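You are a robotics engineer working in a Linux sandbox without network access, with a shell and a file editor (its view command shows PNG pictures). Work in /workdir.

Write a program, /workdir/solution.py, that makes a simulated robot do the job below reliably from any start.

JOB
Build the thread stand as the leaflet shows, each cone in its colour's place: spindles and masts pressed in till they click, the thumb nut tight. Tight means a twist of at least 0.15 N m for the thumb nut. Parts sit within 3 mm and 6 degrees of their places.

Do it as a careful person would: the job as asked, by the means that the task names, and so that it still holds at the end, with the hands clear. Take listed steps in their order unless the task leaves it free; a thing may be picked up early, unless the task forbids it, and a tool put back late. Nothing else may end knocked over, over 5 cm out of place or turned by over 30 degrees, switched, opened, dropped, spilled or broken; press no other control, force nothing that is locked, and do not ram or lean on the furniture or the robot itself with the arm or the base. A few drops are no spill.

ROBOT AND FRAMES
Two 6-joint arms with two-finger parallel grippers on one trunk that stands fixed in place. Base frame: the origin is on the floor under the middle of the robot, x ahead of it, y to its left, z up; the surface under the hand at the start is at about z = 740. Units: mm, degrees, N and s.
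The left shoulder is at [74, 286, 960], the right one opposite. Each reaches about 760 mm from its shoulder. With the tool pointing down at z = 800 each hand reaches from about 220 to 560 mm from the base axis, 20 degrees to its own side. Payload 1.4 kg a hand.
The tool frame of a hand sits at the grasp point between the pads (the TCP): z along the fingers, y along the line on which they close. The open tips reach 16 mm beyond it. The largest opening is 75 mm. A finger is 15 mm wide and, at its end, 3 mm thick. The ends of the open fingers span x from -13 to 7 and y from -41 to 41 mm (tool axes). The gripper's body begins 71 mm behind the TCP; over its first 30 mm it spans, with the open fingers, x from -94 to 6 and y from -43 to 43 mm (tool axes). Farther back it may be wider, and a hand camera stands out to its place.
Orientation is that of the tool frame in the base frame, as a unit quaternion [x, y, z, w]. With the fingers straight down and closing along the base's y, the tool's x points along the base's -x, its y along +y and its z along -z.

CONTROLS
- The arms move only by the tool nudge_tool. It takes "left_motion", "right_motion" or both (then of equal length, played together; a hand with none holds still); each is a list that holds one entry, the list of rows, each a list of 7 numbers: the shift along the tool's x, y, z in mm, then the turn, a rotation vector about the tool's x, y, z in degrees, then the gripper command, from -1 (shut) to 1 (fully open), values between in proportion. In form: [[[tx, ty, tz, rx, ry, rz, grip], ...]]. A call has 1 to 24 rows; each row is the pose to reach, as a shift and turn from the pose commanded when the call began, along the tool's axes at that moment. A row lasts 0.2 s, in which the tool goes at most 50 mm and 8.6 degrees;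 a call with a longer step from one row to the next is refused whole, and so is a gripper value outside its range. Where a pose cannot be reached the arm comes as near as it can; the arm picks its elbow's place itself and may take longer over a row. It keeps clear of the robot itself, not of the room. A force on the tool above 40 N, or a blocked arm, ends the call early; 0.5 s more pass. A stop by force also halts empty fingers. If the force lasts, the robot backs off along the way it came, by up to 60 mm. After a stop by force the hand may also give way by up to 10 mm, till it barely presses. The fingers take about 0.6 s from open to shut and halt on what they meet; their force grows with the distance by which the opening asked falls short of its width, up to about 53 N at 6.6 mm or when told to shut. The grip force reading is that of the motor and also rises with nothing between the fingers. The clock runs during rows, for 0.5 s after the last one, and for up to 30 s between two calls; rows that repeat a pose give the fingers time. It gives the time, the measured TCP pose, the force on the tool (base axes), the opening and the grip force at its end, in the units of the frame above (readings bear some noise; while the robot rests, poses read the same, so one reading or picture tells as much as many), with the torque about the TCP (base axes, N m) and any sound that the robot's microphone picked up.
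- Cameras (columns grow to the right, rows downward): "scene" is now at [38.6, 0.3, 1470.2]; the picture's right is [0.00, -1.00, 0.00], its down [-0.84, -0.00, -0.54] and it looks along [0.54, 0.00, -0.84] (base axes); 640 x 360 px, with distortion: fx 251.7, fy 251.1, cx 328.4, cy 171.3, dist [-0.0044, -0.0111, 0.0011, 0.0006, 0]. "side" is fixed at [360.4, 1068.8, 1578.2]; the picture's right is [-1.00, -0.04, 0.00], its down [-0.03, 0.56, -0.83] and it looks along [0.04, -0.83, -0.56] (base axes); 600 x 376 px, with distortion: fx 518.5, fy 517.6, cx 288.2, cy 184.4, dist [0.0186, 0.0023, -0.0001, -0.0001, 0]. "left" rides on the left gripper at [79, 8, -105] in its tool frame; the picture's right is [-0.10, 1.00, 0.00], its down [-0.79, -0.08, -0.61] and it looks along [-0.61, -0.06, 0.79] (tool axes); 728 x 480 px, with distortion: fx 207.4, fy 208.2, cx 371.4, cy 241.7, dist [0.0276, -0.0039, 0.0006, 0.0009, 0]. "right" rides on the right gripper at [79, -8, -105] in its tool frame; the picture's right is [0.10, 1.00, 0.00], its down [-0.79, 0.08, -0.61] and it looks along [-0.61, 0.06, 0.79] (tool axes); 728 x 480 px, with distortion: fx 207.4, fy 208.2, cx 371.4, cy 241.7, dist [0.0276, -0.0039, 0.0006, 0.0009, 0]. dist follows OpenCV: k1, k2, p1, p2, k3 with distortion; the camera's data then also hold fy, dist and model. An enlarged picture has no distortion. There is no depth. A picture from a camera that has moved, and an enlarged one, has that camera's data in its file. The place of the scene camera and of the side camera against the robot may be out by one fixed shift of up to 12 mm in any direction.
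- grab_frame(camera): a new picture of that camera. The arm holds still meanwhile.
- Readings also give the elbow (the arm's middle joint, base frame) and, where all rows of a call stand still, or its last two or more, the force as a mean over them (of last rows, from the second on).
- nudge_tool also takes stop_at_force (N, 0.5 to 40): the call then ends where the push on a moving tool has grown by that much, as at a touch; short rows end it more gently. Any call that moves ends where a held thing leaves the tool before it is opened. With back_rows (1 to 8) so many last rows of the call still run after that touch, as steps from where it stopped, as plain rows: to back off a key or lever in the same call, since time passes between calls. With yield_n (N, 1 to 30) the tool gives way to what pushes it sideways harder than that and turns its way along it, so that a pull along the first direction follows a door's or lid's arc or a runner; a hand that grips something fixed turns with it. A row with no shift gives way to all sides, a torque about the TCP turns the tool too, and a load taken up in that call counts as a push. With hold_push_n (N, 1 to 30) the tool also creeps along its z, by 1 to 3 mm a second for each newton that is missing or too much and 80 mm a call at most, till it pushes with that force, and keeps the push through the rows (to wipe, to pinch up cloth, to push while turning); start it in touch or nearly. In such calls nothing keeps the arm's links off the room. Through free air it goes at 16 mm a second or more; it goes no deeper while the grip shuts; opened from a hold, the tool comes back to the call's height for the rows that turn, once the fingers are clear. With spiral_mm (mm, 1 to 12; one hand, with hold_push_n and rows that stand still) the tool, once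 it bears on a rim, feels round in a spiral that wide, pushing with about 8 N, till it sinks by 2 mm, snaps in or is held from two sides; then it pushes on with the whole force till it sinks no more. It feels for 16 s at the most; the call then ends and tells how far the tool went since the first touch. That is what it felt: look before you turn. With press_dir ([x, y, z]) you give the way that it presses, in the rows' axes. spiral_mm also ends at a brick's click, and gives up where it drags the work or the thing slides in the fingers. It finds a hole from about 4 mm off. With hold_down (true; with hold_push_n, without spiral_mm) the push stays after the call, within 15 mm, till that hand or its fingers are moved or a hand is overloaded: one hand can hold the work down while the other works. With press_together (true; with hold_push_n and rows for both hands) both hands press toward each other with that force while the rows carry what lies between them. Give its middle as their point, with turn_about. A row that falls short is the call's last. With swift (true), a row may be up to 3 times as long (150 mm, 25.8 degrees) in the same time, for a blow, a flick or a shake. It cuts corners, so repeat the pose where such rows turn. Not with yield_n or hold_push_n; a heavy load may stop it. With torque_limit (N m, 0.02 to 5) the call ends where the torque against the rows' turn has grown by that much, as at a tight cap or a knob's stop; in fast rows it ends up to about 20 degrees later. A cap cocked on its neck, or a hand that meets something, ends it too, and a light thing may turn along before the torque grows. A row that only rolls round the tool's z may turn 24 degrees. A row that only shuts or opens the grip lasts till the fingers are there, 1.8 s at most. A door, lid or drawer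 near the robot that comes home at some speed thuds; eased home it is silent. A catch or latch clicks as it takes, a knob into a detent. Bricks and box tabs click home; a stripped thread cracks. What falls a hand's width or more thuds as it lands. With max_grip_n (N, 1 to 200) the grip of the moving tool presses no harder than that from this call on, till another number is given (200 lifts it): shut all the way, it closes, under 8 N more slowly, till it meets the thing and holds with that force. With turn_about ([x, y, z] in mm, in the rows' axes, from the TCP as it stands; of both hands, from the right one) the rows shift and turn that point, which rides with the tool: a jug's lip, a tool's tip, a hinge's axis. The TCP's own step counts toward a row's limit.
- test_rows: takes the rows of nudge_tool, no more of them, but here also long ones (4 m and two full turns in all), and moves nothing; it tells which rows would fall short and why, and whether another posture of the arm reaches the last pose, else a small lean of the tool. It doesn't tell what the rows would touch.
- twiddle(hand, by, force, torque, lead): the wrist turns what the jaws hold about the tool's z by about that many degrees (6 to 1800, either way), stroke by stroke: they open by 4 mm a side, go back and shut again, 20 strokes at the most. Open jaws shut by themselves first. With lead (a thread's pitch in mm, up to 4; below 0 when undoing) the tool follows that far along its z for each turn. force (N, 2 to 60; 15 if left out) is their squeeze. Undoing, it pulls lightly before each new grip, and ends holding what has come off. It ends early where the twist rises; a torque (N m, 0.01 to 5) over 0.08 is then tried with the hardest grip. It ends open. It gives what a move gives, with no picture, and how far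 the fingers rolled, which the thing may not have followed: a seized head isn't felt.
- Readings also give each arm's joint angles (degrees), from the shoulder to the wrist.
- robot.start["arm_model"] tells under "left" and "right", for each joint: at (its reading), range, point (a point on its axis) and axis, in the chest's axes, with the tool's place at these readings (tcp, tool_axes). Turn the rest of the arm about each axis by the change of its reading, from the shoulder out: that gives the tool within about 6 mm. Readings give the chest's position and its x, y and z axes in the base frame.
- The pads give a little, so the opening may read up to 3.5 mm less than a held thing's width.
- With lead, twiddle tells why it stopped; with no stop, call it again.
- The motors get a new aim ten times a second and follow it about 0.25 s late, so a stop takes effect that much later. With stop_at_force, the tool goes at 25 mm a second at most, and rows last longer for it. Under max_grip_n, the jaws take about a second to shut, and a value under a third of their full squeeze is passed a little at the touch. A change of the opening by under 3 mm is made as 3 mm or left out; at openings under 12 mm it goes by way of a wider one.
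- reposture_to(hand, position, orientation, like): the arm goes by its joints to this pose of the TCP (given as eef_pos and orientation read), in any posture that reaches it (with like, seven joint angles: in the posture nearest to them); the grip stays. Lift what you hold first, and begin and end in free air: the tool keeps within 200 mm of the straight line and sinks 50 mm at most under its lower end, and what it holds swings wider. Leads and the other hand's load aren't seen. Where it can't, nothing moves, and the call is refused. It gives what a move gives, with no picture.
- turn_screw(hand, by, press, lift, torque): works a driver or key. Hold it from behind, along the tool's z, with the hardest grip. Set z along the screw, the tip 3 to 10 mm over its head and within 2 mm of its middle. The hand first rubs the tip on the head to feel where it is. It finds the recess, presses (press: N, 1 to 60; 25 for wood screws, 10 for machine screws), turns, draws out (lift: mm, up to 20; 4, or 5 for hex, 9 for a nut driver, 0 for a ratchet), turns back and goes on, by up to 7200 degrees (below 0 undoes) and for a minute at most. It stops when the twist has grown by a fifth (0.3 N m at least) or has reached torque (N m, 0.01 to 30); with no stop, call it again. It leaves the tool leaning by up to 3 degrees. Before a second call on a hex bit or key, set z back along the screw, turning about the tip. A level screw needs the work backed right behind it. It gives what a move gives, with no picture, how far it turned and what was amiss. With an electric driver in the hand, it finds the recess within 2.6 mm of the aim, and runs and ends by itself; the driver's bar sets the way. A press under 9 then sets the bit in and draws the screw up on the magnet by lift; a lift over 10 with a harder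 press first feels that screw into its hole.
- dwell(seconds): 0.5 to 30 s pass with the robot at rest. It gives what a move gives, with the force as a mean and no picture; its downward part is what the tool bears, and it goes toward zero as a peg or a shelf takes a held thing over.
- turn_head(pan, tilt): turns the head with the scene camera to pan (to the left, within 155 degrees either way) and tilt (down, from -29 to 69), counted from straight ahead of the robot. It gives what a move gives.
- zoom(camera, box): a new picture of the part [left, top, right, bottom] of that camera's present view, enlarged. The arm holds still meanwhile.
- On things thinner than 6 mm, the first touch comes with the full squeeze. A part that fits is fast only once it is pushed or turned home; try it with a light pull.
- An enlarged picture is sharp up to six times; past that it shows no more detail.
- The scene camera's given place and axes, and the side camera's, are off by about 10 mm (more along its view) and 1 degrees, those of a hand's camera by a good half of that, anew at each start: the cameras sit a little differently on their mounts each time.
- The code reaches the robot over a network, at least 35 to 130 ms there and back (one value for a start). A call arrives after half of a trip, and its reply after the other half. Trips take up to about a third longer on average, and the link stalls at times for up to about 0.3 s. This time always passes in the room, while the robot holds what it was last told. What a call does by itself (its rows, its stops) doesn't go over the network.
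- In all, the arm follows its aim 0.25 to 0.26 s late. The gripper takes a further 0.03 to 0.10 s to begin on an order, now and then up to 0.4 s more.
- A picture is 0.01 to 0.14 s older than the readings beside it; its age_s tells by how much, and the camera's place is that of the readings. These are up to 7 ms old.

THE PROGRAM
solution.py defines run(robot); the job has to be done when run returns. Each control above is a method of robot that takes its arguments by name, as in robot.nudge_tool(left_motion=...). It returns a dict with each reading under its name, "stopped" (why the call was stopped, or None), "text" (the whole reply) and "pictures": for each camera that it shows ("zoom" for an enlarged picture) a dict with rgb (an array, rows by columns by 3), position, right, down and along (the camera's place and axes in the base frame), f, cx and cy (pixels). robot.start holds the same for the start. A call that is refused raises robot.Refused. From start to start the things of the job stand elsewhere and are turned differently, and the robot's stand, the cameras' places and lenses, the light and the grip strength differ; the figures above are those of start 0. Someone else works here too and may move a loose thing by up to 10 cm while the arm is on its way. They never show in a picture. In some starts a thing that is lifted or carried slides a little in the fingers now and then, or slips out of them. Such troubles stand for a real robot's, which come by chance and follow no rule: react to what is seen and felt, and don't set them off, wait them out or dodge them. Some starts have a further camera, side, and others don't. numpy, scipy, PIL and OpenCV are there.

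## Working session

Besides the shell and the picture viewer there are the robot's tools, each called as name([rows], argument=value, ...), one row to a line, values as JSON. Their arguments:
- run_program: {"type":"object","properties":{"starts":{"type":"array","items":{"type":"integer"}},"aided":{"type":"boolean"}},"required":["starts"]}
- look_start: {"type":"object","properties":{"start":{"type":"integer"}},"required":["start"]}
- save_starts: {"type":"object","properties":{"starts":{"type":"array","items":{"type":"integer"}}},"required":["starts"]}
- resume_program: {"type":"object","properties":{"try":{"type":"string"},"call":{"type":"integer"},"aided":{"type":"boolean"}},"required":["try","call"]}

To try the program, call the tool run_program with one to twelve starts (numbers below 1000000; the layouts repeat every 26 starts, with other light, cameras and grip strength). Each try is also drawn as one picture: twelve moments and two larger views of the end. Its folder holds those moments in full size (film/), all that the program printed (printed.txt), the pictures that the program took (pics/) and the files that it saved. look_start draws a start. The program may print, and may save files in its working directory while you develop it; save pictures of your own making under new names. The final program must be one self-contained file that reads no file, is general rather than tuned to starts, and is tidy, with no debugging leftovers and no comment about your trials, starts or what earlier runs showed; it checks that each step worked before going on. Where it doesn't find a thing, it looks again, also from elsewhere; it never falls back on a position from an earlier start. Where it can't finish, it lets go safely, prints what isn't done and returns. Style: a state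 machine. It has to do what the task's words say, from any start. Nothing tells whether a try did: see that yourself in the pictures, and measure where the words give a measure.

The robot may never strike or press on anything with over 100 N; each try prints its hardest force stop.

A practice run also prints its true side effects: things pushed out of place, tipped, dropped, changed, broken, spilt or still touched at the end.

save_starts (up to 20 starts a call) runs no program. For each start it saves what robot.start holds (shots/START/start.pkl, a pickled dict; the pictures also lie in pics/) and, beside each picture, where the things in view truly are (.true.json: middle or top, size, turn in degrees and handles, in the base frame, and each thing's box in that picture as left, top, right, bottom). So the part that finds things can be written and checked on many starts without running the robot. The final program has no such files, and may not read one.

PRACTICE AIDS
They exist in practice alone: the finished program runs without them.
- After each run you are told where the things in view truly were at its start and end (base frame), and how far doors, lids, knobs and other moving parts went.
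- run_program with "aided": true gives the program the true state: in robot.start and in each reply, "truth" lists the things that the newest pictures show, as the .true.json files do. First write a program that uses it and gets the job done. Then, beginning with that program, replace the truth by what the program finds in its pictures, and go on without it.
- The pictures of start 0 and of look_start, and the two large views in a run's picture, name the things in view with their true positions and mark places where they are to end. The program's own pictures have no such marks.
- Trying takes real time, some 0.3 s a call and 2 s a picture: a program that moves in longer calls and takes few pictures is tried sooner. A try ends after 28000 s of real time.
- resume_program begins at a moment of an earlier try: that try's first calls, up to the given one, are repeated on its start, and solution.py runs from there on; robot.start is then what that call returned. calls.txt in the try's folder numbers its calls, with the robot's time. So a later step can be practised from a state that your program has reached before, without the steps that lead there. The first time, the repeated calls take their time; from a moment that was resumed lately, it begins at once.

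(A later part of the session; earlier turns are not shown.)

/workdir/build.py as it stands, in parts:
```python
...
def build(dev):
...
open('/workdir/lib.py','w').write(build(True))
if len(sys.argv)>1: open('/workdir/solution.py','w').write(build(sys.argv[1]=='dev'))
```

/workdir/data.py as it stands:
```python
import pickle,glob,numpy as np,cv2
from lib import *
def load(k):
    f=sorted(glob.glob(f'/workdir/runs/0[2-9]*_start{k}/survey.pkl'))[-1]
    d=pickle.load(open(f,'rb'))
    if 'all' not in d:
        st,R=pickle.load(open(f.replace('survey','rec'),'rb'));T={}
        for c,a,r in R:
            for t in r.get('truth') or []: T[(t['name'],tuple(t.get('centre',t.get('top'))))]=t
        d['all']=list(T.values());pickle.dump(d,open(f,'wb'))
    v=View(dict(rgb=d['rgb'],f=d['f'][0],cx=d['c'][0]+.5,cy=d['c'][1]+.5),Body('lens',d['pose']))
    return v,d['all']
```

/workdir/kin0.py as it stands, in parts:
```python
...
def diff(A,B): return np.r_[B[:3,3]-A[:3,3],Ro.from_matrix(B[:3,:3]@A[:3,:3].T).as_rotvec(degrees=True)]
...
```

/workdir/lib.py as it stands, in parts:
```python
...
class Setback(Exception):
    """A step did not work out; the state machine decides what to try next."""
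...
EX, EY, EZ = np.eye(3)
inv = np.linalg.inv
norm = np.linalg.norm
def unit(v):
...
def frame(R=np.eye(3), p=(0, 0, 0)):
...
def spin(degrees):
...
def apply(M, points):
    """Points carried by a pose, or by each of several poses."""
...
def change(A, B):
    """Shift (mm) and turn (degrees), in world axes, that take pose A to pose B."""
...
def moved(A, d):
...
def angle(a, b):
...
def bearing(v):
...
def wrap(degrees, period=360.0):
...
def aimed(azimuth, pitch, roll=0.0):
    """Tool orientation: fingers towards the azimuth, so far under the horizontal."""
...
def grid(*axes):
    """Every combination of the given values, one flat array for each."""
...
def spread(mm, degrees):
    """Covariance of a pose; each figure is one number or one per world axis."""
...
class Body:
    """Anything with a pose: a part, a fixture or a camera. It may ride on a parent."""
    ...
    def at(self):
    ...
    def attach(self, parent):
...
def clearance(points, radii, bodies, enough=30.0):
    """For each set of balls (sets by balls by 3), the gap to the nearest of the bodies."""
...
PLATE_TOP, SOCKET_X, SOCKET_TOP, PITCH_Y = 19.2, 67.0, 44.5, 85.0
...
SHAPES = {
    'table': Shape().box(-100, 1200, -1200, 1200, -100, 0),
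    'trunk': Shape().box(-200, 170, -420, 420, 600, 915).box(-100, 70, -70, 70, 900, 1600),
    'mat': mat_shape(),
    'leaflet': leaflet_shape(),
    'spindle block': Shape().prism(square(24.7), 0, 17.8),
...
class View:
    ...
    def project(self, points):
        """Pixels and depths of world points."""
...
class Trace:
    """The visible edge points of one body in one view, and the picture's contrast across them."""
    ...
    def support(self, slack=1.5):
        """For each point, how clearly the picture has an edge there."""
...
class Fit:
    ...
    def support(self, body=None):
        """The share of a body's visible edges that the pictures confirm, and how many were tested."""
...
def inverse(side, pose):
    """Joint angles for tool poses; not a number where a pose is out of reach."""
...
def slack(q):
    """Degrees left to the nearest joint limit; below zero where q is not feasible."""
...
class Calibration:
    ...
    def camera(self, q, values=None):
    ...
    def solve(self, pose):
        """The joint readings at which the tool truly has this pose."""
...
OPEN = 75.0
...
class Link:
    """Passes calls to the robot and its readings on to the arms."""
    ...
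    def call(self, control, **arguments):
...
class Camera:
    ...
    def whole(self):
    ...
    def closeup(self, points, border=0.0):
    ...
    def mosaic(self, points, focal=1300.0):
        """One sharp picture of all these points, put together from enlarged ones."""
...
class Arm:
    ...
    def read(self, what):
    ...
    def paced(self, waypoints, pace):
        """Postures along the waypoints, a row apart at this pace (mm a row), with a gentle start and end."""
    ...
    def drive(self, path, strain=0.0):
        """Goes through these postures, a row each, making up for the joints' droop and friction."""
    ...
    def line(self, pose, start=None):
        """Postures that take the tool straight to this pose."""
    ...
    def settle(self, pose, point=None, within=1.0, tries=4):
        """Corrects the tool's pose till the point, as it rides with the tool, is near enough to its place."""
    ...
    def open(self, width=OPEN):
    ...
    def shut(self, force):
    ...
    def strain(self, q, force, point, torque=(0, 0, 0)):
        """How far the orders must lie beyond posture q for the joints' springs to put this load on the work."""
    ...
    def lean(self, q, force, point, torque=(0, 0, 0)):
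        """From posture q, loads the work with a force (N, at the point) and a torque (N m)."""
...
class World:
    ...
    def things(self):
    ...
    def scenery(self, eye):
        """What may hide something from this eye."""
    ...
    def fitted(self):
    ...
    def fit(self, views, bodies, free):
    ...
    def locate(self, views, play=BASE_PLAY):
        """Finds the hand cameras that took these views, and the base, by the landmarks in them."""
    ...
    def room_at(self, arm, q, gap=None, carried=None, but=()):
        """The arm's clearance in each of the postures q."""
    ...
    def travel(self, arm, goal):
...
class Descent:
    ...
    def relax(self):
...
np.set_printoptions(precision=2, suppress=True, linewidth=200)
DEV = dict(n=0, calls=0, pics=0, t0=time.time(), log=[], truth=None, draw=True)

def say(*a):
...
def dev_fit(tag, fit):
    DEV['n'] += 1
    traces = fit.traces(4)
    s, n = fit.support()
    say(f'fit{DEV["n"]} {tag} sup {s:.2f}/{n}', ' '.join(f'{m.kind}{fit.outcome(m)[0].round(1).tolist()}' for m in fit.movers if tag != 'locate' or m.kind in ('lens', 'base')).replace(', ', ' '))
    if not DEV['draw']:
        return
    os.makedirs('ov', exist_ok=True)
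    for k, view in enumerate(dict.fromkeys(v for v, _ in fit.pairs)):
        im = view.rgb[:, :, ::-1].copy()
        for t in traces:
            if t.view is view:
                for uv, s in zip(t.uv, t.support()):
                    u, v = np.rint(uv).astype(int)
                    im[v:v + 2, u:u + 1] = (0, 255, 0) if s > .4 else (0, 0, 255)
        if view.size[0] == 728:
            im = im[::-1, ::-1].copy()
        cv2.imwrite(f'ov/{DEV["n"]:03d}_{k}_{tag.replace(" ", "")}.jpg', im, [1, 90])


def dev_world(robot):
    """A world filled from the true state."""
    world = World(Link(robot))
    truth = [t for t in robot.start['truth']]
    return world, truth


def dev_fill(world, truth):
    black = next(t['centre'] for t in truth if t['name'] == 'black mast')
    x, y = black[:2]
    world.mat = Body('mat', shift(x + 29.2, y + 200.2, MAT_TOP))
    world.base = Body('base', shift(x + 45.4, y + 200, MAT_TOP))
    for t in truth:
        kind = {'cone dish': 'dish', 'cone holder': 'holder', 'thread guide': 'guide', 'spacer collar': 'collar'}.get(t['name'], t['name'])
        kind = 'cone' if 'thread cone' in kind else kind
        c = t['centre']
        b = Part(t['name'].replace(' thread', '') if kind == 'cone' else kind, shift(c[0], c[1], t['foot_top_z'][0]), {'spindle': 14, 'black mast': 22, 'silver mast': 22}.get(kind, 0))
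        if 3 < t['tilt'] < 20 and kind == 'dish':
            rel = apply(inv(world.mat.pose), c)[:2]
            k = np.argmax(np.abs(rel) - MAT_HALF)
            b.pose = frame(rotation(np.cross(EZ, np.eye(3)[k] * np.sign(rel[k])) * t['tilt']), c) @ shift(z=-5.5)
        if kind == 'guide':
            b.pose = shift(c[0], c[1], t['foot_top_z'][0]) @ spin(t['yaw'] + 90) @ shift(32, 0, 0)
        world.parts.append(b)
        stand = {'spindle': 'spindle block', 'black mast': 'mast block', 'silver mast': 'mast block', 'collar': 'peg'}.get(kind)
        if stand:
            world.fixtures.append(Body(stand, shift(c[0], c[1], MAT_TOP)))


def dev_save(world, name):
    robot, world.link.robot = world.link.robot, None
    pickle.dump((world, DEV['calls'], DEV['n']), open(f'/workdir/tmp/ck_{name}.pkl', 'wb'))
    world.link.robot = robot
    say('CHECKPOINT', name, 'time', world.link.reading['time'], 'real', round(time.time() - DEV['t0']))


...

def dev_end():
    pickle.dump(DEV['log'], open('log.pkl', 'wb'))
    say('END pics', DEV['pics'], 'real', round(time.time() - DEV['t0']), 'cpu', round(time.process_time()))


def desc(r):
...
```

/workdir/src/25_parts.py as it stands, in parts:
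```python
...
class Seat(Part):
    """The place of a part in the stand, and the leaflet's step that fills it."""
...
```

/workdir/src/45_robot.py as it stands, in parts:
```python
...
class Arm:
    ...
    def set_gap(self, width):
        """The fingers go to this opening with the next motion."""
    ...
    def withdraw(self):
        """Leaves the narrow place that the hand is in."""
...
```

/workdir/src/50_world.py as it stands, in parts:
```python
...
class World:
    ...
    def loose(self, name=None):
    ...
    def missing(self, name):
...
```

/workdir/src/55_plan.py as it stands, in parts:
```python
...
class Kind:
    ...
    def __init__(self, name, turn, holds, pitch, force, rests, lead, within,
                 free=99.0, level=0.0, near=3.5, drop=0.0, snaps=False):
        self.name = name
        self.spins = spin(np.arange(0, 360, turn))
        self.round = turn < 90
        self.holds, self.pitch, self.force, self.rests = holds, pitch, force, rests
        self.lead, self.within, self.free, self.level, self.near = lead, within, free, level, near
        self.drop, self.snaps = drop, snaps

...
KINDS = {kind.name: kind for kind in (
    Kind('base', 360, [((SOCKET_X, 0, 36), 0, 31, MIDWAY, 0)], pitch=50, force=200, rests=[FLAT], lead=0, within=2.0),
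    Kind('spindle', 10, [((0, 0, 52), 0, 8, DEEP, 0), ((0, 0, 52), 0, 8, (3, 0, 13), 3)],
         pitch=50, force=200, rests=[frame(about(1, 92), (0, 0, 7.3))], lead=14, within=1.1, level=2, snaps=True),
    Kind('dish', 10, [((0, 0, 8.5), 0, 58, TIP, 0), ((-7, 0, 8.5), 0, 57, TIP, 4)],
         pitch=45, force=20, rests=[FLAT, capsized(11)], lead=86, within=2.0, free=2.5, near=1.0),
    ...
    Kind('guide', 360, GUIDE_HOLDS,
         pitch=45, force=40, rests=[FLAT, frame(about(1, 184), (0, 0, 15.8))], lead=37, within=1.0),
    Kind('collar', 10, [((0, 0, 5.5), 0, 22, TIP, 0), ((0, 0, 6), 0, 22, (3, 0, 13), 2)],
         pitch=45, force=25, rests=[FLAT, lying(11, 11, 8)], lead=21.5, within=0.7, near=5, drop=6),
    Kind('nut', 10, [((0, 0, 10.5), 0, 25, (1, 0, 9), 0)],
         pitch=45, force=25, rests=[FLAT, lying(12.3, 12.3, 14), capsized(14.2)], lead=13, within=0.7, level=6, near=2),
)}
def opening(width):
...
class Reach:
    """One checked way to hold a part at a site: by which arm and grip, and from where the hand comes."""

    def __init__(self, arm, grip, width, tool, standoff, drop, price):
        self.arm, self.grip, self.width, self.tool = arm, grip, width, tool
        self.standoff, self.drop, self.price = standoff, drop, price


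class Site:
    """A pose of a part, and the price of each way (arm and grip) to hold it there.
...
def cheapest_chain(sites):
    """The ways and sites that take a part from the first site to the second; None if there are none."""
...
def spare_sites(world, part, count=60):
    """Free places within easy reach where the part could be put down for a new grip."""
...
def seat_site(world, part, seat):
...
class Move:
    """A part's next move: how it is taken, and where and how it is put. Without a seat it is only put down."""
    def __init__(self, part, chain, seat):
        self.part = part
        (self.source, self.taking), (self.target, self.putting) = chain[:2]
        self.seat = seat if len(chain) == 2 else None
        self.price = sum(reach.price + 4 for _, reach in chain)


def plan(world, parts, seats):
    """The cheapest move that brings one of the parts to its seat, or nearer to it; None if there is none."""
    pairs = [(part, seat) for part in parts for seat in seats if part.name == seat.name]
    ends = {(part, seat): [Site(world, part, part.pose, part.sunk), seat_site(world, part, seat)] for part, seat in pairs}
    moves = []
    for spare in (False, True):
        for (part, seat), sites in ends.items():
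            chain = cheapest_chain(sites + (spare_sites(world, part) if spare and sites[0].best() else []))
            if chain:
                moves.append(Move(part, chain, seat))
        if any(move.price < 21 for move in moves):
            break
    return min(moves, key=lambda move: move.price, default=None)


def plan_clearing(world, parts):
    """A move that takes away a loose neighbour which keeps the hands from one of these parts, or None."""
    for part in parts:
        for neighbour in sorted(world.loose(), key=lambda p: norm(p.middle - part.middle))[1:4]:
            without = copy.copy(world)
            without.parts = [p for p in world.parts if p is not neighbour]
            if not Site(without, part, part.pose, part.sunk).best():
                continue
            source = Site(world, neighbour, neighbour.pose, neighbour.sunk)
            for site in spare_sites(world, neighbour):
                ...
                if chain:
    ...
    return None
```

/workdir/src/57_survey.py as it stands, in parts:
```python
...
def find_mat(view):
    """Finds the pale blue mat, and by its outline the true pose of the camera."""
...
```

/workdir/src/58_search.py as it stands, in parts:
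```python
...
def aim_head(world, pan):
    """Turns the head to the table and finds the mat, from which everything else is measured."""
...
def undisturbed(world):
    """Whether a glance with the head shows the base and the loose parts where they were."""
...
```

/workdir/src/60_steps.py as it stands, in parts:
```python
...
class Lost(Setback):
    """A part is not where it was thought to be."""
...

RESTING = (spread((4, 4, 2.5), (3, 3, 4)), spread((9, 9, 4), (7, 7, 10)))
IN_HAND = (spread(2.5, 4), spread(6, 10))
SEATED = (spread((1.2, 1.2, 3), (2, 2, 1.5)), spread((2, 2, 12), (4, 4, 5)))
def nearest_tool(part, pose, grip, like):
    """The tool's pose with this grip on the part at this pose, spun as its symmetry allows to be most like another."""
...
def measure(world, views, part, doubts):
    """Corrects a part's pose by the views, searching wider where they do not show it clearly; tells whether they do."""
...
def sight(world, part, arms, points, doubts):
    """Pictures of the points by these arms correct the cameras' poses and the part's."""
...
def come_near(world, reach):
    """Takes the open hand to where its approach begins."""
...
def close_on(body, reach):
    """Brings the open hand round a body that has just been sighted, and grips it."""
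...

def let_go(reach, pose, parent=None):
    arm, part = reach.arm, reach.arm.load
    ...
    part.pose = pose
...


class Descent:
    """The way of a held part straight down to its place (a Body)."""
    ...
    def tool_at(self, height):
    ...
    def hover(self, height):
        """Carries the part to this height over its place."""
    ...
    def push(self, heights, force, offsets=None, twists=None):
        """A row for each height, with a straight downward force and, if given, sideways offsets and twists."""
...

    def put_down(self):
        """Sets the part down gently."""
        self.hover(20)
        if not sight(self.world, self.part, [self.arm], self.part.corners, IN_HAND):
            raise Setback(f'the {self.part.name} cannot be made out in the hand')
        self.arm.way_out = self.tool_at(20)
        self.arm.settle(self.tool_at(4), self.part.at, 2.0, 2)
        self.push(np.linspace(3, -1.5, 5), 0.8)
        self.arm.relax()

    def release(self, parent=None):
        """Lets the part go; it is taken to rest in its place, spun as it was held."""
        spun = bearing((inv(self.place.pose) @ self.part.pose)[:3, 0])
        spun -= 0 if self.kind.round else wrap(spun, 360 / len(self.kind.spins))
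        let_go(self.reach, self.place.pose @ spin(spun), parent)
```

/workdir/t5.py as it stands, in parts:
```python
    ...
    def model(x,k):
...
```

```bash
cd /workdir && python3 - <<'E'
def sub(f,a,b,n=1):
    s=open(f).read();assert s.count(a)>=1,(f,a);open(f,'w').write(s.replace(a,b) if n==0 else s.replace(a,b,n))
f='src/60_steps.py'
s=open(f).read()
a=s.index("def let_go(");b=s.index("class Descent:")
s=s[:a]+s[b:]
a=s.index("    def put_down(self):")
s=s[:a]+'''    def put_down(self):
        """Sets the part down gently."""
        self.hover(20)
        seen = sight(self.world, self.part, [self.arm], self.part.corners, IN_HAND)
        self.arm.way_out = self.tool_at(20)
        self.arm.settle(self.tool_at(4 if seen else 10), self.part.at, 2.0, 2)
        self.push(np.linspace(self.height, -1.5 if seen else 4, 5), 0.8)
        self.arm.relax()

    def release(self, height=0.0):
        """Lets the part go; it is taken to rest this high over its place, spun as it was held."""
        arm, part = self.arm, self.part
        spun = bearing((inv(self.place.pose) @ part.pose)[:3, 0])
        spun -= 0 if self.kind.round else wrap(spun, 360 / len(self.kind.spins))
        part.attach(None)
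        part.pose = moved(self.place.pose @ spin(spun), EZ * height)
        arm.load, arm.way_out = None, moved(arm.tool.pose, self.reach.standoff)
        arm.open(opening(self.reach.width))
        arm.withdraw()


def new_target(world, move):
    """Finds a way to put down the held part as it now sits in the fingers: in its seat, or else in a spare place."""
    reach = move.seat and seat_site(world, move.part, move.seat).best()
    if reach:
        move.putting = reach
        return
    sites = sorted(spare_sites(world, move.part), key=lambda site: site.price.min())
    site = next((site for site in sites if site.best()), None)
    if not site:
        raise Setback(f'there is no place to put the {move.part.name} down')
    move.target, move.putting, move.seat = site, site.best(), None


def rake(world, dish):
    """Draws a dish nearer that lies too far off for a grip, with the shut fingers in it."""
    arm = min(world.arms, key=lambda arm: norm(arm.root - dish.at))
    way = unit((arm.root - dish.at) * (1, 1, 0))
    azimuth, pitch, roll, inset = grid(bearing(-way) + np.array([-8, 0, 8]), range(25, 46, 5), range(-90, 91, 15), (12, 17, 22))
    R = aimed(azimuth, pitch, roll)
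    tips = np.array([(x, y, 15.6) for x in (-5, 6.3) for y in (-2.2, 2.2)]) @ R.transpose(0, 2, 1)
    lowest = tips[np.arange(len(R)), tips[..., 2].argmin(1)]
    tools = frame(R, dish.at + np.outer(inset, way) + EZ * 5 - lowest)
    q = arm.model.solve(np.stack([tools, moved(tools, EZ * 30), moved(tools, way * 50)]))
    room = slack(q).min(0)
    price = 20 / (np.maximum(room, 0) + 3) + (roll / 90) ** 2 + ((inset - 14) / 6) ** 2 + (45 - pitch) / 15
    free = (k for k in np.argsort(price) if room[k] > 0 and world.room_at(arm, q[:, k], 0, but=[dish]).min() > 2)
    best = next(free, None)
    if best is None:
        raise Setback('a dish is out of reach')
    arm.set_gap(OPEN)
    world.travel(arm, q[1, best])
    planned = dish.at
    if not sight(world, dish, [arm], dish.corners, RESTING):
        raise Lost(dish)
    tool = moved(tools[best], dish.at - planned)
    say('rake', azimuth[best], pitch[best], roll[best], inset[best], room[best], dish.at - planned)  #DEV
    arm.open(0.0)
    arm.settle(moved(tool, EZ * 12), within=2.0, tries=3)
    arm.way_out = moved(tool, way * 25 + EZ * 30)
    for goal in (tool, moved(tool, way * 50)):
        path = arm.paced(np.vstack([arm.q, arm.line(goal)]), 4.0)
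        arm.drive(path, arm.strain(path[-1], -EZ * 2.0, dish.at))
        say('raked', change(goal, arm.tool.pose), arm.read('ft_force'))  #DEV
    dish.pose = moved(dish.pose, way * 45)
    arm.way_out = moved(arm.tool.pose, EZ * 35)
    arm.withdraw()


def base_shift(world):
    """The shift that brings the top of the mast within easy reach of an arm; None if it is so already."""
    base = world.base
    ways = np.transpose(grid(range(0, -41, -5), range(-30, 31, 10), 0))
    ways = ways[norm(ways, axis=1) <= 41]
    masts = apply(base.pose, (SOCKET_X, 0, 0)) + np.vstack([np.zeros(3), ways])
    distance = np.min([norm((masts - arm.root)[:, :2], axis=1) for arm in world.arms], axis=0)
    say('mast distance', distance[0])  #DEV
    if distance[0] < EASY_REACH + 16:
        return None
    rim = apply(base.pose, base.shape.edges[::8, :3] * (1, 1, 0) + (0, 0, 5))
    others = [b for b in world.things() if b not in (base, world.mat)]
    room = np.min([clearance(rim + ways[:, None] * share, 0.0, others) for share in (0.5, 1)], axis=0)
    price = np.maximum(distance[1:] - EASY_REACH, 0) + np.maximum(22 - room, 0) * 0.6 + np.abs(ways) @ (0.05, 0.15, 0)
    way = ways[np.argmin(np.where(room > 4, price, np.inf))]
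    return way if way.any() else None


def draw_base(world, way):
    """Slides the empty base along the mat by its socket."""
    base = world.base
    reach = Site(world, base, base.pose).best()
    if not reach:
        raise Setback('the base cannot be gripped')
    arm, corners = reach.arm, apply(base.pose, base.shape.tips)
    come_near(world, reach)
    world.locate([arm.camera.closeup(corners, 20)])
    close_on(base, reach)
    start, pose, force, gone = arm.tool.pose, base.pose, 5.0, 0.0
    world.base_play = spread((6, 6, 0.01), (0.01, 0.01, 4))
    while gone < norm(way) - 3 and force < 25:
        goal = arm.model.solve(moved(start, unit(way) * min(gone + 5, norm(way))))
        arm.lean(goal, unit(way) * force, arm.tool.at)
        before, gone = gone, (arm.tool.at - start[:3, 3]) @ unit(way) - FLEX * force
        force += 2.0 * (gone - before < 3)
        say('draw', force, gone, change(start, arm.tool.pose), arm.read('ft_force'))  #DEV
    arm.relax()
    arm.relax()
    base.pose = moved(pose, (arm.tool.at - start[:3, 3]) * (1, 1, 0))
    arm.way_out = moved(arm.tool.pose, reach.standoff)
    arm.open(opening(reach.width))
    arm.withdraw()
    if not world.locate([arm.camera.whole()]):
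        raise Setback('the base is not where it was drawn to')
'''
s=s.replace("RESTING = (","EASY_REACH = 597.0\nFLEX = 0.4\nRESTING = (")
open(f,'w').write(s)
f='src/55_plan.py'
sub(f,"drop=0.0, snaps=False):","drop=0.0, proud=0.0, snaps=False):")
sub(f,"self.drop, self.snaps = drop, snaps","self.drop, self.proud, self.snaps = drop, proud, snaps")
sub(f,"lead=37, within=1.0),","lead=37, within=1.0, proud=1),")
sub(f,"near=5, drop=6),","near=5, drop=6, proud=3),")
sub(f,"level=6, near=2),","level=6, near=2, proud=6),")
open('src/65_nut.py','w').write('''# ---------------------------------------------------------------- the thumb nut

THREAD_LEAD = 1.0
STROKE, STROKE_GAP = 96.0, 33.0
TIGHT = 0.26


class Screwing:
    """No hand reaches the nut from above, so an arm swings round it in strokes, with the fingers aslant."""

    def __init__(self, world, nut):
        self.world, self.nut = world, nut
        self.drag = []
        for arm in world.arms:
            world.park(arm) if norm(arm.tool.at - nut.at) > 110 else None
        _, self.arm, self.pitch, self.first, self.last = max(self.sweeps(), key=lambda sweep: sweep[0], default=[None] * 5)
        if not self.arm:
            raise Setback('no arm can turn the nut')
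        self.azimuth = self.first
        say('screwing', self.arm.name, self.pitch, self.first, self.last)  #DEV

    @property
    def height(self):
        return self.nut.at[2] - self.nut.seat.at[2]

    def tools(self, azimuths, pitch, height):
        R = aimed(azimuths, pitch)
        return frame(R, self.nut.seat.at + EZ * (10.5 + height) - R @ np.array([1.0, 0, 6]))

    def sweeps(self):
        """The free arcs of each arm round the nut, with their worth."""
        azimuths = np.arange(-100, 100, 2.5)
        stud = [p for p in self.world.fitted() if p.kind in ('silver mast', 'collar', 'nut')]
        for arm, pitch in itertools.product(self.world.arms, (35, 30, 25, 20, 15)):
            free = np.ones(len(azimuths), bool)
            for height in (-1, 6):
                q = arm.model.solve(self.tools(azimuths, pitch, height))
                free &= (slack(q) > 3) & (np.nan_to_num(q[:, 2]) > 31)
                if free.any():
                    free[free] = self.world.room_at(arm, q[free], STROKE_GAP, but=stud) > 5
            for run in np.split(np.flatnonzero(free), np.flatnonzero(np.diff(np.flatnonzero(free)) > 1) + 1):
                if len(run) > 20:
                    span, middle = min(np.ptp(azimuths[run]), STROKE), azimuths[run].mean()
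                    worth = span + 0.5 * pitch - norm(arm.tool.at - self.nut.at) / 40
                    yield worth, arm, pitch, middle + span / 2, middle - span / 2

    def look(self):
        if not sight(self.world, self.nut, [self.arm], apply(self.nut.seat.pose, [(0, 0, -18), (0, 0, 30)]),
                     [spread((0.4, 0.4, 1.5), 0.4), spread((1, 1, 4), 2)]):
            raise Setback('the nut cannot be made out on its stud')
        say('nut height', round(self.height, 2), change(self.nut.seat.pose, self.nut.pose)[:2], self.arm.link.reading['time'])  #DEV

    def begin(self):
        """Brings the open fingers round the nut."""
        arm, middle = self.arm, (self.first + self.last) / 2
        tool = self.tools(middle, self.pitch, self.height)
        come_near(self.world, Reach(arm, None, 25.0, tool, -40 * tool[:3, 2]))
        self.look()
        tool = self.tools(middle, self.pitch, self.height)
        arm.way_out = moved(tool, -40 * tool[:3, 2])
        arm.settle(tool, within=1.2, tries=3)
        self.azimuth = middle

    def swing(self, azimuth, pace, push=0.0):
        arm = self.arm
        azimuths = np.linspace(self.azimuth, azimuth, int(abs(azimuth - self.azimuth) / pace) + 2)[1:]
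        tools = self.tools(azimuths, self.pitch, max(self.height, 0))
        path = arm.model.solve(tools)
        arm.way_out = moved(tools[len(tools) // 2], 30 * EZ)
        self.azimuth = azimuth
        arm.drive(path, np.array([arm.strain(q, -EZ * push, self.nut.at) for q in path]))
        return float(arm.read('torque')[2])

    def grip(self, force):
        """Swings back with open fingers and grips anew."""
        arm = self.arm
        arm.open(STROKE_GAP)
        self.swing(self.first, 7.5)
        arm.settle(self.tools(self.first, self.pitch, max(self.height, 0)), within=2.0, tries=2)
        arm.shut(force)
        if not 19 < arm.gap < 28:
            raise Setback('the grip on the nut missed')

    def run_down(self):
        """Turns the nut with a light grip till it is down on the collar."""
        advance = THREAD_LEAD * (self.first - self.last) / 360
        stalls = 0
        while self.height > 0.7 and stalls < (1 if self.height < 2.5 else 4):
            before, count = self.height, int(np.clip(self.height / advance - 1, 2, 5))
            for _ in range(count):
                self.grip(12 + 3 * stalls)
                self.drag.append(self.swing(self.last, 7.5, push=0.5 + stalls))
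                self.nut.pose = moved(self.nut.pose, -EZ * advance * 0.8)
            self.arm.open(STROKE_GAP)
            self.look()
            stalls += before - self.height < 0.25 * advance * count
        say('drag', np.array(self.drag))  #DEV
        if self.height > 2.5:
            raise Setback('the nut does not go down its thread')

    def tighten(self):
        """Turns on in small steps till the twist is enough; the grip slips before the thread can suffer."""
        drag, force = (np.median(self.drag) if self.drag else 0.06), 32.0
        for _ in range(14):
            self.grip(force)
            twists = []
            for azimuth in np.arange(self.first - 10, self.last, -10):
                twists.append(self.swing(azimuth, 3.0) - drag)
                if sum(twist > TIGHT for twist in twists) > 1 or twists[-1] > TIGHT + 0.1:
                    say('twists', force, np.array(twists), 'drag', drag)  #DEV
                    return
            say('twists', force, np.array(twists))  #DEV
            force = min(force + 5 * (max(twists) > TIGHT / 2), 50)
        raise Setback('the nut does not get tight')

    def end(self):
        arm = self.arm
        arm.relax()
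        arm.open(opening(25.0))
        arm.way_out = moved(arm.tool.pose, -45 * arm.tool.axis)
        arm.withdraw()
''')
sub('src/65_nut.py',"""        for arm in world.arms:
            world.park(arm) if norm(arm.tool.at - nut.at) > 110 else None
""","""        world.park(max(world.arms, key=lambda arm: norm(arm.tool.at - nut.at)))
""")
sub('src/55_plan.py',"tool, standoff, drop, price):","tool, standoff, drop=0.0, price=0.0):")
open('src/70_machine.py','w').write('''# ---------------------------------------------------------------- the state machine

PATIENCE = 16


class Job:
    """Each state is a method that does its work, checks it and returns the next state; a setback leads to `recover`."""

    def __init__(self, robot):
        self.world = World(Link(robot))
        self.seats = []
        self.uncalibrated = list(self.world.arms)
        self.move = None
        self.fallback = self.orient
        self.surveyed = self.base_drawn = self.tight = False
        self.progress = self.tries = 0
        self.trouble = None

    def run(self, state):
        while state:
            dev_state(self, state)  #DEV
            try:
                state = state()
            except Exception as trouble:
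                dev_trouble(trouble)  #DEV
                self.trouble = trouble
                self.tries += 1
                state = self.recover if self.tries < PATIENCE else self.give_up

    def open_seats(self):
        """The empty places of the first step that is not complete."""
        filled = [part.seat for part in self.world.fitted()]
        empty = [seat for seat in self.seats if seat not in filled]
        return [seat for seat in empty if seat.step == empty[0].step]

    def wanted(self):
        return [part for name in dict.fromkeys(s.name for s in self.open_seats()) for part in self.world.loose(name)]

    def park(self):
        for arm in self.world.arms:
            self.world.park(arm)

    def orient(self):
        world = self.world
        self.park()
        survey(world, aim_head(world, (0, 8, -8)[self.tries % 3]))
        self.seats = [Seat(k, name, place, world.base) for k, step in enumerate(LEAFLET) for name, place in step]
        self.surveyed = True
        return self.calibrate

    def calibrate(self):
        self.fallback = self.calibrate
        while self.uncalibrated:
            calibrate(self.world, self.uncalibrated[0])
            self.uncalibrated.pop(0)
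        return self.choose

    def survey(self):
        self.fallback = self.survey
        self.park()
        survey(self.world, self.world.head.mosaic(OVERVIEW))
        self.surveyed = True
        return self.choose

    def search(self):
        self.fallback = self.survey
        name = self.open_seats()[0].name
        if not search(self.world, name):
            self.tries += 4
            raise Setback(f'no {name} was found')
        return self.choose

    def choose(self):
        world, seats = self.world, self.open_seats()
        self.fallback = self.choose
        if not seats:
            return self.finish if self.tight else self.screw
        if not self.surveyed and not (self.wanted() and undisturbed(world)):
            return self.survey
        if not self.wanted():
            return self.search
        if not self.base_drawn and not world.fitted():
            return self.draw_base
        self.tries += 1
        if self.tries > PATIENCE:
            return self.give_up
        self.move = next(filter(None, (plan(world, self.wanted(), seat) for seat in seats)), None)
        return self.take if self.move else self.make_room

    def draw_base(self):
        way = base_shift(self.world) if self.tries < 3 else None
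        if way is not None:
            self.fallback, self.surveyed = self.survey, False
            draw_base(self.world, way)
        self.base_drawn = True
        return self.choose

    def make_room(self):
        """No wanted part can be gripped: a neighbour has to go first, or the part must come nearer."""
        self.fallback, self.surveyed = self.survey, False
        parts = self.wanted()
        self.move = plan_clearing(self.world, parts)
        if self.move:
            return self.take
        if parts[0].kind != 'dish':
            raise Setback(f'no way to bring the {parts[0].name} to its place')
        rake(self.world, parts[0])
        return self.survey

    def take(self):
        self.fallback, self.surveyed = self.choose, False
        say('MOVE', self.move.part.name, self.move.part.at, round(angle(self.move.part.axis, EZ)), desc(self.move.taking), '->', 'seat' if self.move.seat else self.move.target.pose[:3, 3], desc(self.move.putting))  #DEV
        take(self.world, self.move)
        return self.carry

    def carry(self):
        """Sees how the part sits in the fingers, and plans anew if that is not as meant."""
        move = self.move
        arm, part = move.taking.arm, move.part
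        seen = measure(self.world, [arm.camera.closeup(part.corners, 25)], part, IN_HAND)
        slid = change(nearest_tool(part, part.pose, move.putting.grip, arm.tool.pose), arm.tool.pose)
        say('in hand', seen, slid, arm.gap)  #DEV
        move.attempts += 1
        if move.attempts > 3 or (not seen and move.attempts > 1):
            move.seat = None
        if move.attempts > 2 or norm(slid[:3]) > 5 or norm(slid[3:]) > 6 or not seen:
            new_target(self.world, move)
        return self.insert if move.seat else self.stage

    def stage(self):
        part = self.move.part
        descent = Descent(self.world, Body(part.kind, self.move.target.pose), self.move.putting)
        descent.put_down()
        descent.release()
        if not sight(self.world, part, [descent.arm], part.corners, RESTING):
            raise Lost(part)
        return self.choose

    def insert(self):
        descent = Descent(self.world, self.move.seat, self.move.putting)
        descent.insert()
        self.fallback = self.check
        descent.release(descent.kind.proud)
        return self.check

    def check(self):
        """Looks whether the part sits in its place; if it does not, it is taken again."""
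        world, part, seat = self.world, self.move.part, self.move.seat
        kind, nominal = KINDS[part.kind], part.pose
        self.fallback = self.choose
        seen = sight(world, part, [self.move.taking.arm], part.corners, SEATED)
        off = part.at - seat.at
        say('SEATED', part.name, seen, off, round(angle(part.axis, EZ), 1), world.link.reading['time'])  #DEV
        if kind.snaps:
            part.pose = nominal
        elif norm(off[:2]) > 4 or off[2] > kind.proud + 2 or angle(part.axis, EZ) > (8 if kind.proud else 3.5):
            part.sunk = max(kind.lead - off[2], 0)
            raise Setback(f'the {part.name} does not sit in its place')
        part.attach(world.base)
        part.seat = seat
        if len(world.fitted()) > self.progress:
            self.progress, self.tries = len(world.fitted()), 0
        return self.choose if seen else self.survey

    def screw(self):
        self.fallback = self.survey
        screwing = Screwing(self.world, next(part for part in self.world.fitted() if part.kind == 'nut'))
        screwing.begin()
        screwing.run_down()
        screwing.tighten()
        self.tight = True
        screwing.end()
        return self.survey

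    def recover(self):
        """Frees the hands, sees what they still hold, and picks the work up again."""
        world, trouble = self.world, self.trouble
        world.link.call('dwell', seconds=1.0)
        if isinstance(trouble, Lost) and trouble.part in world.parts:
            world.parts.remove(trouble.part)
            world.phantoms.append(trouble.part)
            self.fallback = self.survey
        for arm in world.arms:
            if arm.load and arm.gap < max(0.4 * self.move.taking.width, self.move.taking.width - 14):
                world.parts.remove(arm.load)
                arm.load, self.fallback = None, self.survey
            if not arm.load and arm.grip == -1:
                arm.open(opening(arm.gap))
            arm.withdraw()
        return self.carry if any(arm.load for arm in world.arms) else self.fallback

    def finish(self):
        self.park()
        print('The thread stand is built and its nut is tight.')

    def give_up(self):
        """Puts down what is held, clears the hands away and tells what is left to do."""
        for arm in self.world.arms:
            with contextlib.suppress(Exception):
                if arm.load:
                    self.move.seat = None
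                    arm.withdraw()
                    new_target(self.world, self.move)
                    self.stage()
            with contextlib.suppress(Exception):
                arm.load = None
                arm.open(opening(arm.gap))
                arm.withdraw()
                self.world.park(arm)
        undone = [name for step in LEAFLET for name, _ in step]
        for part in self.world.fitted():
            undone.remove(part.name)
        print(f'Stopped because {self.trouble or "the work made no headway"}.')
        print(f'Not fitted: {", ".join(undone) or "nothing"}. The nut is {"tight" if self.tight else "not tight"}.')


def run(robot):
    if dev_run(robot): return  #DEV
    job = Job(robot)
    job.run(job.orient)
''')
f='src/55_plan.py'
s=open(f).read()
a=s.index("def plan(world, parts, seats):");b=s.index("def plan_clearing")
s=s[:a]+'''def plan(world, parts, seat):
    """The cheapest move that brings one of the parts to the seat, or nearer to it; None if there is none."""
    ends = [[Site(world, part, part.pose, part.sunk), seat_site(world, part, seat)] for part in parts if part.name == seat.name]
    moves = []
    for spare in (False, True):
        for source, target in ends:
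            if source.best() and not any(spare and move.price < 21 for move in moves):
                chain = cheapest_chain([source, target] + (spare_sites(world, source.part) if spare else []))
                moves += [Move(source.part, chain, seat)] if chain else []
    return min(moves, key=lambda move: move.price, default=None)


'''+s[b:]
s=s.replace("        self.price = sum(reach.price + 4 for _, reach in chain)\n","        self.price = sum(reach.price + 4 for _, reach in chain)\n        self.attempts = 0\n")
open(f,'w').write(s)
f='src/95_dev.py'
s=open(f).read()
a=s.index("def dev_world(robot):");b=s.index("def dev_fill")
s=s[:a]+s[b:]
a=s.index("def dev_save(world, name):");b=s.index("def dev_end():")
s=s[:a]+'''class DevPickler(pickle.Pickler):
    def persistent_id(self, o):
        if o is DEV.get('robot'): return 'robot'
        if isinstance(o, Shape):
            return next((('shape', k) for k, v in SHAPES.items() if v is o), None)
        if isinstance(o, np.ndarray) and o.dtype == np.uint8 and o.size > 10000: return 'picture'
        if isinstance(o, type) and o.__module__ == __name__: return ('class', o.__name__)
        if isinstance(o, Site): return 'site' if False else None


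class DevUnpickler(pickle.Unpickler):
    def persistent_load(self, p):
        return DEV.get('robot') if p == 'robot' else None if p == 'picture' else SHAPES[p[1]] if p[0] == 'shape' else globals()[p[1]]


def dev_load(path):
    return DevUnpickler(open(path, 'rb')).load()


def dev_state(job, state):
    name = state.__name__
    say('STATE', name, 'tries', job.tries, 't', job.world.link.reading['time'])
    if name in ('choose', 'recover', 'screw', 'carry', 'insert', 'survey', 'check'):
        os.makedirs('ck', exist_ok=True)
        trouble, job.trouble = job.trouble, None
        DevPickler(open(f'ck/{DEV["calls"]}_{name}.pkl', 'wb')).dump((job, name, DEV['calls'], DEV['n'], getattr(trouble, 'part', None)))
        job.trouble = trouble


def dev_trouble(trouble):
    say('TROUBLE', repr(trouble))
    if not isinstance(trouble, Setback):
        import traceback
        say(traceback.format_exc())


def dev_run(robot):
    DEV['robot'] = robot
    try:
        if RESUME:
            job, name, DEV['calls'], DEV['n'], part = dev_load(RESUME)
            job.trouble = Lost(part) if part else None
        else:
            job, name = Job(robot), 'orient'
        job.run(getattr(job, name))
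    finally:
        dev_end()
    return True


def dev_survey(world, view):
    im = view.rgb[:, :, ::-1].copy()
    for b in world.things():
        if b.kind == 'clutter':
            cv2.polylines(im, [cv2.convexHull(np.int32(view.project(b.shape.tips)[0]))], True, (255, 0, 255), 2)
            continue
        t = Trace(view, b, world.scenery(view.eye), 3)
        for uv, s in zip(t.uv, t.support()):
            u, v = np.rint(uv).astype(int)
            im[v:v + 2, u:u + 2] = (0, 255, 0) if s > .4 else (0, 0, 255)
    cv2.imwrite(f'survey{DEV["calls"]:04d}.jpg', im, [1, 88])
    say('SURVEY', 'base', world.base.at, 'missing', [n for n in SEARCH_ORDER if world.missing(n)], 'clutter', len(world.clutter))


'''+s[b:]
s=s.replace("        if isinstance(o, Site): return 'site' if False else None\n","")
s=s.replace("DEV = dict(","RESUME = None\nDEV = dict(")
s=s.replace("""    if not DEV['draw']:
        return
""","""    if not DEV['draw'] or sys._getframe(2).f_code.co_name in ('prove', 'shows', 'find_base'):
        return
""")
s=s.replace("""    DEV['n'] += 1
    traces = fit.traces(4)
    s, n = fit.support()
""","""    if sys._getframe(2).f_code.co_name == 'prove':
        return
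    DEV['n'] += 1
    traces = fit.traces(4)
    s, n = fit.support()
""")
open(f,'w').write(s)
s=open('build.py').read()
s=s.replace("open('/workdir/solution.py','w').write(build(sys.argv[1]=='dev'))","open('/workdir/solution.py','w').write(build(sys.argv[1]=='dev').replace('RESUME = None','RESUME = '+repr(glob.glob('/workdir/runs/'+sys.argv[2]+'*')[0] if len(sys.argv)>2 else None)))")
open('build.py','w').write(s)
E
sed -i "/say('   ', body.kind/d" src/57_survey.py
python3 build.py && cat > tsurvey.py <<'E'
from data import *
import lib,time,sys,os
DEV['draw']=False
class Fake:
    class Refused(Exception): pass
    def __init__(s,start): s.start=pickle.load(open(f'shots/{start}/start.pkl','rb'))
def make(k):
    v,T=load(k);w=World(Link(Fake(k)))
    for a in w.arms:
        a.q=inverse(a.side, frame(aimed(40 * a.side, 65), (270, 500 * a.side, 1030)));a.eye.pose=a.model.camera(a.q)
    w.head=type('H',(),dict(eye=v.eye));w.mat=find_mat(v);DEV['calls']=k;survey(w,v);os.rename(f'survey{k:04d}.jpg',f'tmp/s{k}.jpg')
    return w
def dry(w):
    seats=[Seat(k,n,p,w.base) for k,st in enumerate(LEAFLET) for n,p in st]
    way=base_shift(w)
    if way is not None:
        r=Site(w,w.base,w.base.pose).best();print('  draw',way,r and desc(r));w.base.pose=moved(w.base.pose,way)
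    for seat in seats:
      for it in range(4):
        t=time.process_time();m=plan(w,w.loose(seat.name),seat)
        if not m: m=plan_clearing(w,w.loose(seat.name));print('  NOPLAN',seat.name,[p.at for p in w.loose(seat.name)],m and m.part.name)
        if not m: break
        t=time.process_time()-t
        if t>4 or m.price>16 or not m.seat: print(f'  {m.part.name} {m.part.at.round()} {t:.1f}s ${m.price:.1f}',desc(m.taking),'|',desc(m.putting),'' if m.seat else m.target.pose[:3,3].round())
        m.part.pose=m.target.pose;m.part.sunk=0
        if m.seat: m.part.attach(w.base);m.part.seat=seat;break
if __name__=='__main__':
    if os.path.exists('say.txt'): os.remove('say.txt')
    for k in sys.argv[1:]:
        t=time.time();w=make(int(k));print('==',k,w.base.at,[n for n in SEARCH_ORDER if w.missing(n)],len(w.clutter),round(time.time()-t,1));dry(w)
E
python3 tsurvey.py 26 27 28 29 30 31 > tmp/o1 2>&1 & python3 tsurvey.py 32 33 34 35 36 37 > tmp/o2 2>&1; wait; cat tmp/o1 tmp/o2
```

```text
== 26 [484.93 -93.33 749.  ] [] 7 11.3
== 27 [551.02  12.67 749.  ] [] 8 13.9
  draw [-20.  30.   0.] l p43 az-1 d0 $1.0
  dish [719. 352. 746.] 0.3s $17.3 l p50 az-0 d0 $6.1 | l p38 az-11 d0 $3.2 
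  guide [ 658. -330.  749.] 0.6s $41.2 r p53 az-2 d0 $0.8 | r p52 az-33 d0 $1.0 [ 614. -325.  749.]
  guide [ 614. -325.  749.] 0.6s $49.3 r p52 az57 d0 $3.3 | r p52 az-54 d0 $3.3 [ 558. -310.  749.]
  guide [ 558. -310.  749.] 1.0s $35.6 r p45 az36 d0 $1.0 | r p45 az59 d0 $0.7 [446. 201. 749.]
  guide [446. 201. 749.] 1.0s $32.7 l p68 az-121 d0 $3.2 | l p68 az-2 d0 $1.2 [502. 255. 749.]
  collar [ 426. -351.  757.] 2.0s $22.1 r p38 az-10 d0 $1.3 | r p53 az-125 d0 $1.5 [ 399. -493.  751.]
  nut [ 546. -370.  749.] 1.4s $21.1 r p37 az20 d0 $1.0 | r p53 az-132 d0 $1.4 [ 397. -506.  752.]
== 28 [539.25  48.59 749.  ] [] 8 17.8
  spindle [ 422. -143.  753.] 4.3s $10.3 l p50 az-49 d0 $1.2 | l p50 az-29 d0 $1.1 
  guide [ 612. -312.  749.] 1.1s $35.4 r p52 az33 d0 $0.9 | r p52 az54 d0 $0.9 [438. 205. 749.]
  guide [438. 205. 749.] 1.1s $25.7 l p68 az54 d0 $1.7 | l p68 az101 d0 $2.3 [516. 330. 749.]
  collar [ 423. -318.  757.] 4.2s $24.1 r p53 az-10 d0 $1.9 | r p52 az47 d0 $1.8 [415. 147. 749.]
  nut [ 442. -437.  740.] 1.0s $19.8 r p52 az-10 d0 $0.8 | r p52 az53 d0 $0.8 [418. 198. 749.]
== 29 [ 511.06 -104.64  749.  ] [] 11 18.7
  dish [431. 376. 740.] 8.1s $20.6 l p45 az10 d0 $1.3 | l p45 az-47 d0 $1.1 [391. -46. 749.]
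  nut [ 358. -207.  752.] 0.7s $19.2 r p60 az146 d0 $4.7 | r p38 az80 d0 $6.5 
== 30 [497.13 -58.51 749.  ] [] 6 6.1
  holder [447. 141. 749.] 4.4s $9.9 r p45 az39 d0 $0.8 | r p45 az22 d0 $1.1 
  yellow cone [670. 348. 768.] 5.0s $27.5 l p45 az1 d0 $4.3 | l p45 az-72 d0 $4.7 [374. 325. 777.]
  guide [ 548. -301.  749.] 0.9s $25.8 r p53 az53 d0 $3.3 | r p52 az-46 d0 $3.1 [ 599. -305.  749.]
== 31 [ 519.27 -101.74  749.  ] [] 14 8.0
  spindle [ 400. -402.  753.] 4.3s $10.5 r p50 az-19 d0 $1.4 | r p50 az20 d0 $1.1 
  dish [704. 291. 740.] 5.0s $22.0 l p45 az30 d0 $2.7 | l p45 az-24 d0 $1.2 [428. 135. 749.]
  guide [ 650. -392.  749.] 0.8s $21.0 r p52 az-4 d0 $0.9 | r p52 az-2 d0 $0.8 [ 588. -419.  749.]
  nut [ 341. -431.  746.] 0.5s $18.7 r p81 az176 d0 $3.3 | r p37 az80 d0 $7.4 
== 32 [482.47 -51.56 749.  ] [] 6 8.6
  navy cone [647. 393. 768.] 3.8s $26.0 l p44 az39 d0 $3.8 | l p45 az-60 d0 $4.1 [336. 318. 777.]
== 33 [558.76  -9.97 749.  ] [] 8 14.5
  draw [-20. -30.   0.] r p42 az1 d0 $1.0
  pink cone [606. 443. 768.] 5.1s $32.9 l p79 az34 d0 $10.6 | l p85 az88 d0 $4.1 [434. 205. 777.]
  guide [ 720. -369.  749.] 0.4s $37.2 r p53 az17 d0 $2.9 | r p52 az97 d0 $3.6 [520. 160. 749.]
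  guide [520. 160. 749.] 0.4s $22.7 r p38 az7 d0 $12.6 | r p37 az1 d0 $2.1 
== 34 [492.11 -63.   749.  ] [] 6 17.6
== 35 [478.43 -53.49 749.  ] [] 5 7.6
  spindle [ 361. -246.  753.] 4.2s $10.4 l p42 az-69 d0 $1.2 | l p42 az-39 d0 $1.1 
  holder [503. 142. 749.] 4.5s $9.9 r p45 az48 d0 $0.8 | r p45 az24 d0 $1.1 
  yellow cone [646. 239. 768.] 4.3s $26.0 l p45 az-0 d0 $3.4 | l p45 az-60 d0 $4.1 [332. 318. 777.]
  guide [ 503. -306.  749.] 1.0s $26.2 r p60 az-86 d0 $3.9 | r p60 az-6 d0 $3.0 [ 430. -579.  740.]
== 36 [567.86 -48.47 749.  ] [] 8 16.3
  draw [-35.   0.   0.] r p43 az-1 d0 $0.9
  NOPLAN dish [array([731.49, 435.92, 739.99])] navy cone
  navy cone [550. 408. 741.] 2.2s $9.5 l p38 az11 d0 $0.7 | l p40 az15 d0 $0.8 [463. 417. 740.]
  dish [731. 436. 740.] 0.1s $19.5 l p45 az11 d0 $8.1 | l p45 az-21 d0 $3.3 
  NOPLAN holder [array([778.75, 264.57, 740.02])] None
  guide [ 665. -400.  753.] 0.9s $46.8 r p51 az31 d0 $1.6 | r p45 az47 d0 $0.7 [490. 138. 749.]
  guide [490. 138. 749.] 0.5s $26.5 l p75 az-133 d0 $4.2 | l p75 az0 d0 $1.6 [492. 187. 749.]
== 37 [541.47 -65.76 749.  ] [] 10 7.8
  spindle [ 417. -253.  753.] 4.5s $10.5 r p50 az9 d0 $1.3 | r p50 az19 d0 $1.1 
  NOPLAN dish [array([742.51, 196.54, 739.98])] None
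  holder [415. 125. 749.] 5.3s $9.9 r p45 az66 d0 $0.8 | r p45 az21 d0 $1.1 
  guide [ 561. -327.  749.] 1.1s $38.6 r p52 az18 d0 $0.8 | r p52 az56 d0 $0.8 [426. 109. 749.]
  guide [426. 109. 749.] 0.8s $33.6 l p60 az-124 d0 $2.3 | l p60 az12 d0 $1.0 [514. 164. 749.]
  guide [514. 164. 749.] 0.8s $22.1 l p52 az12 d0 $0.9 | l p52 az-3 d0 $0.9 [470. -13. 749.]
```

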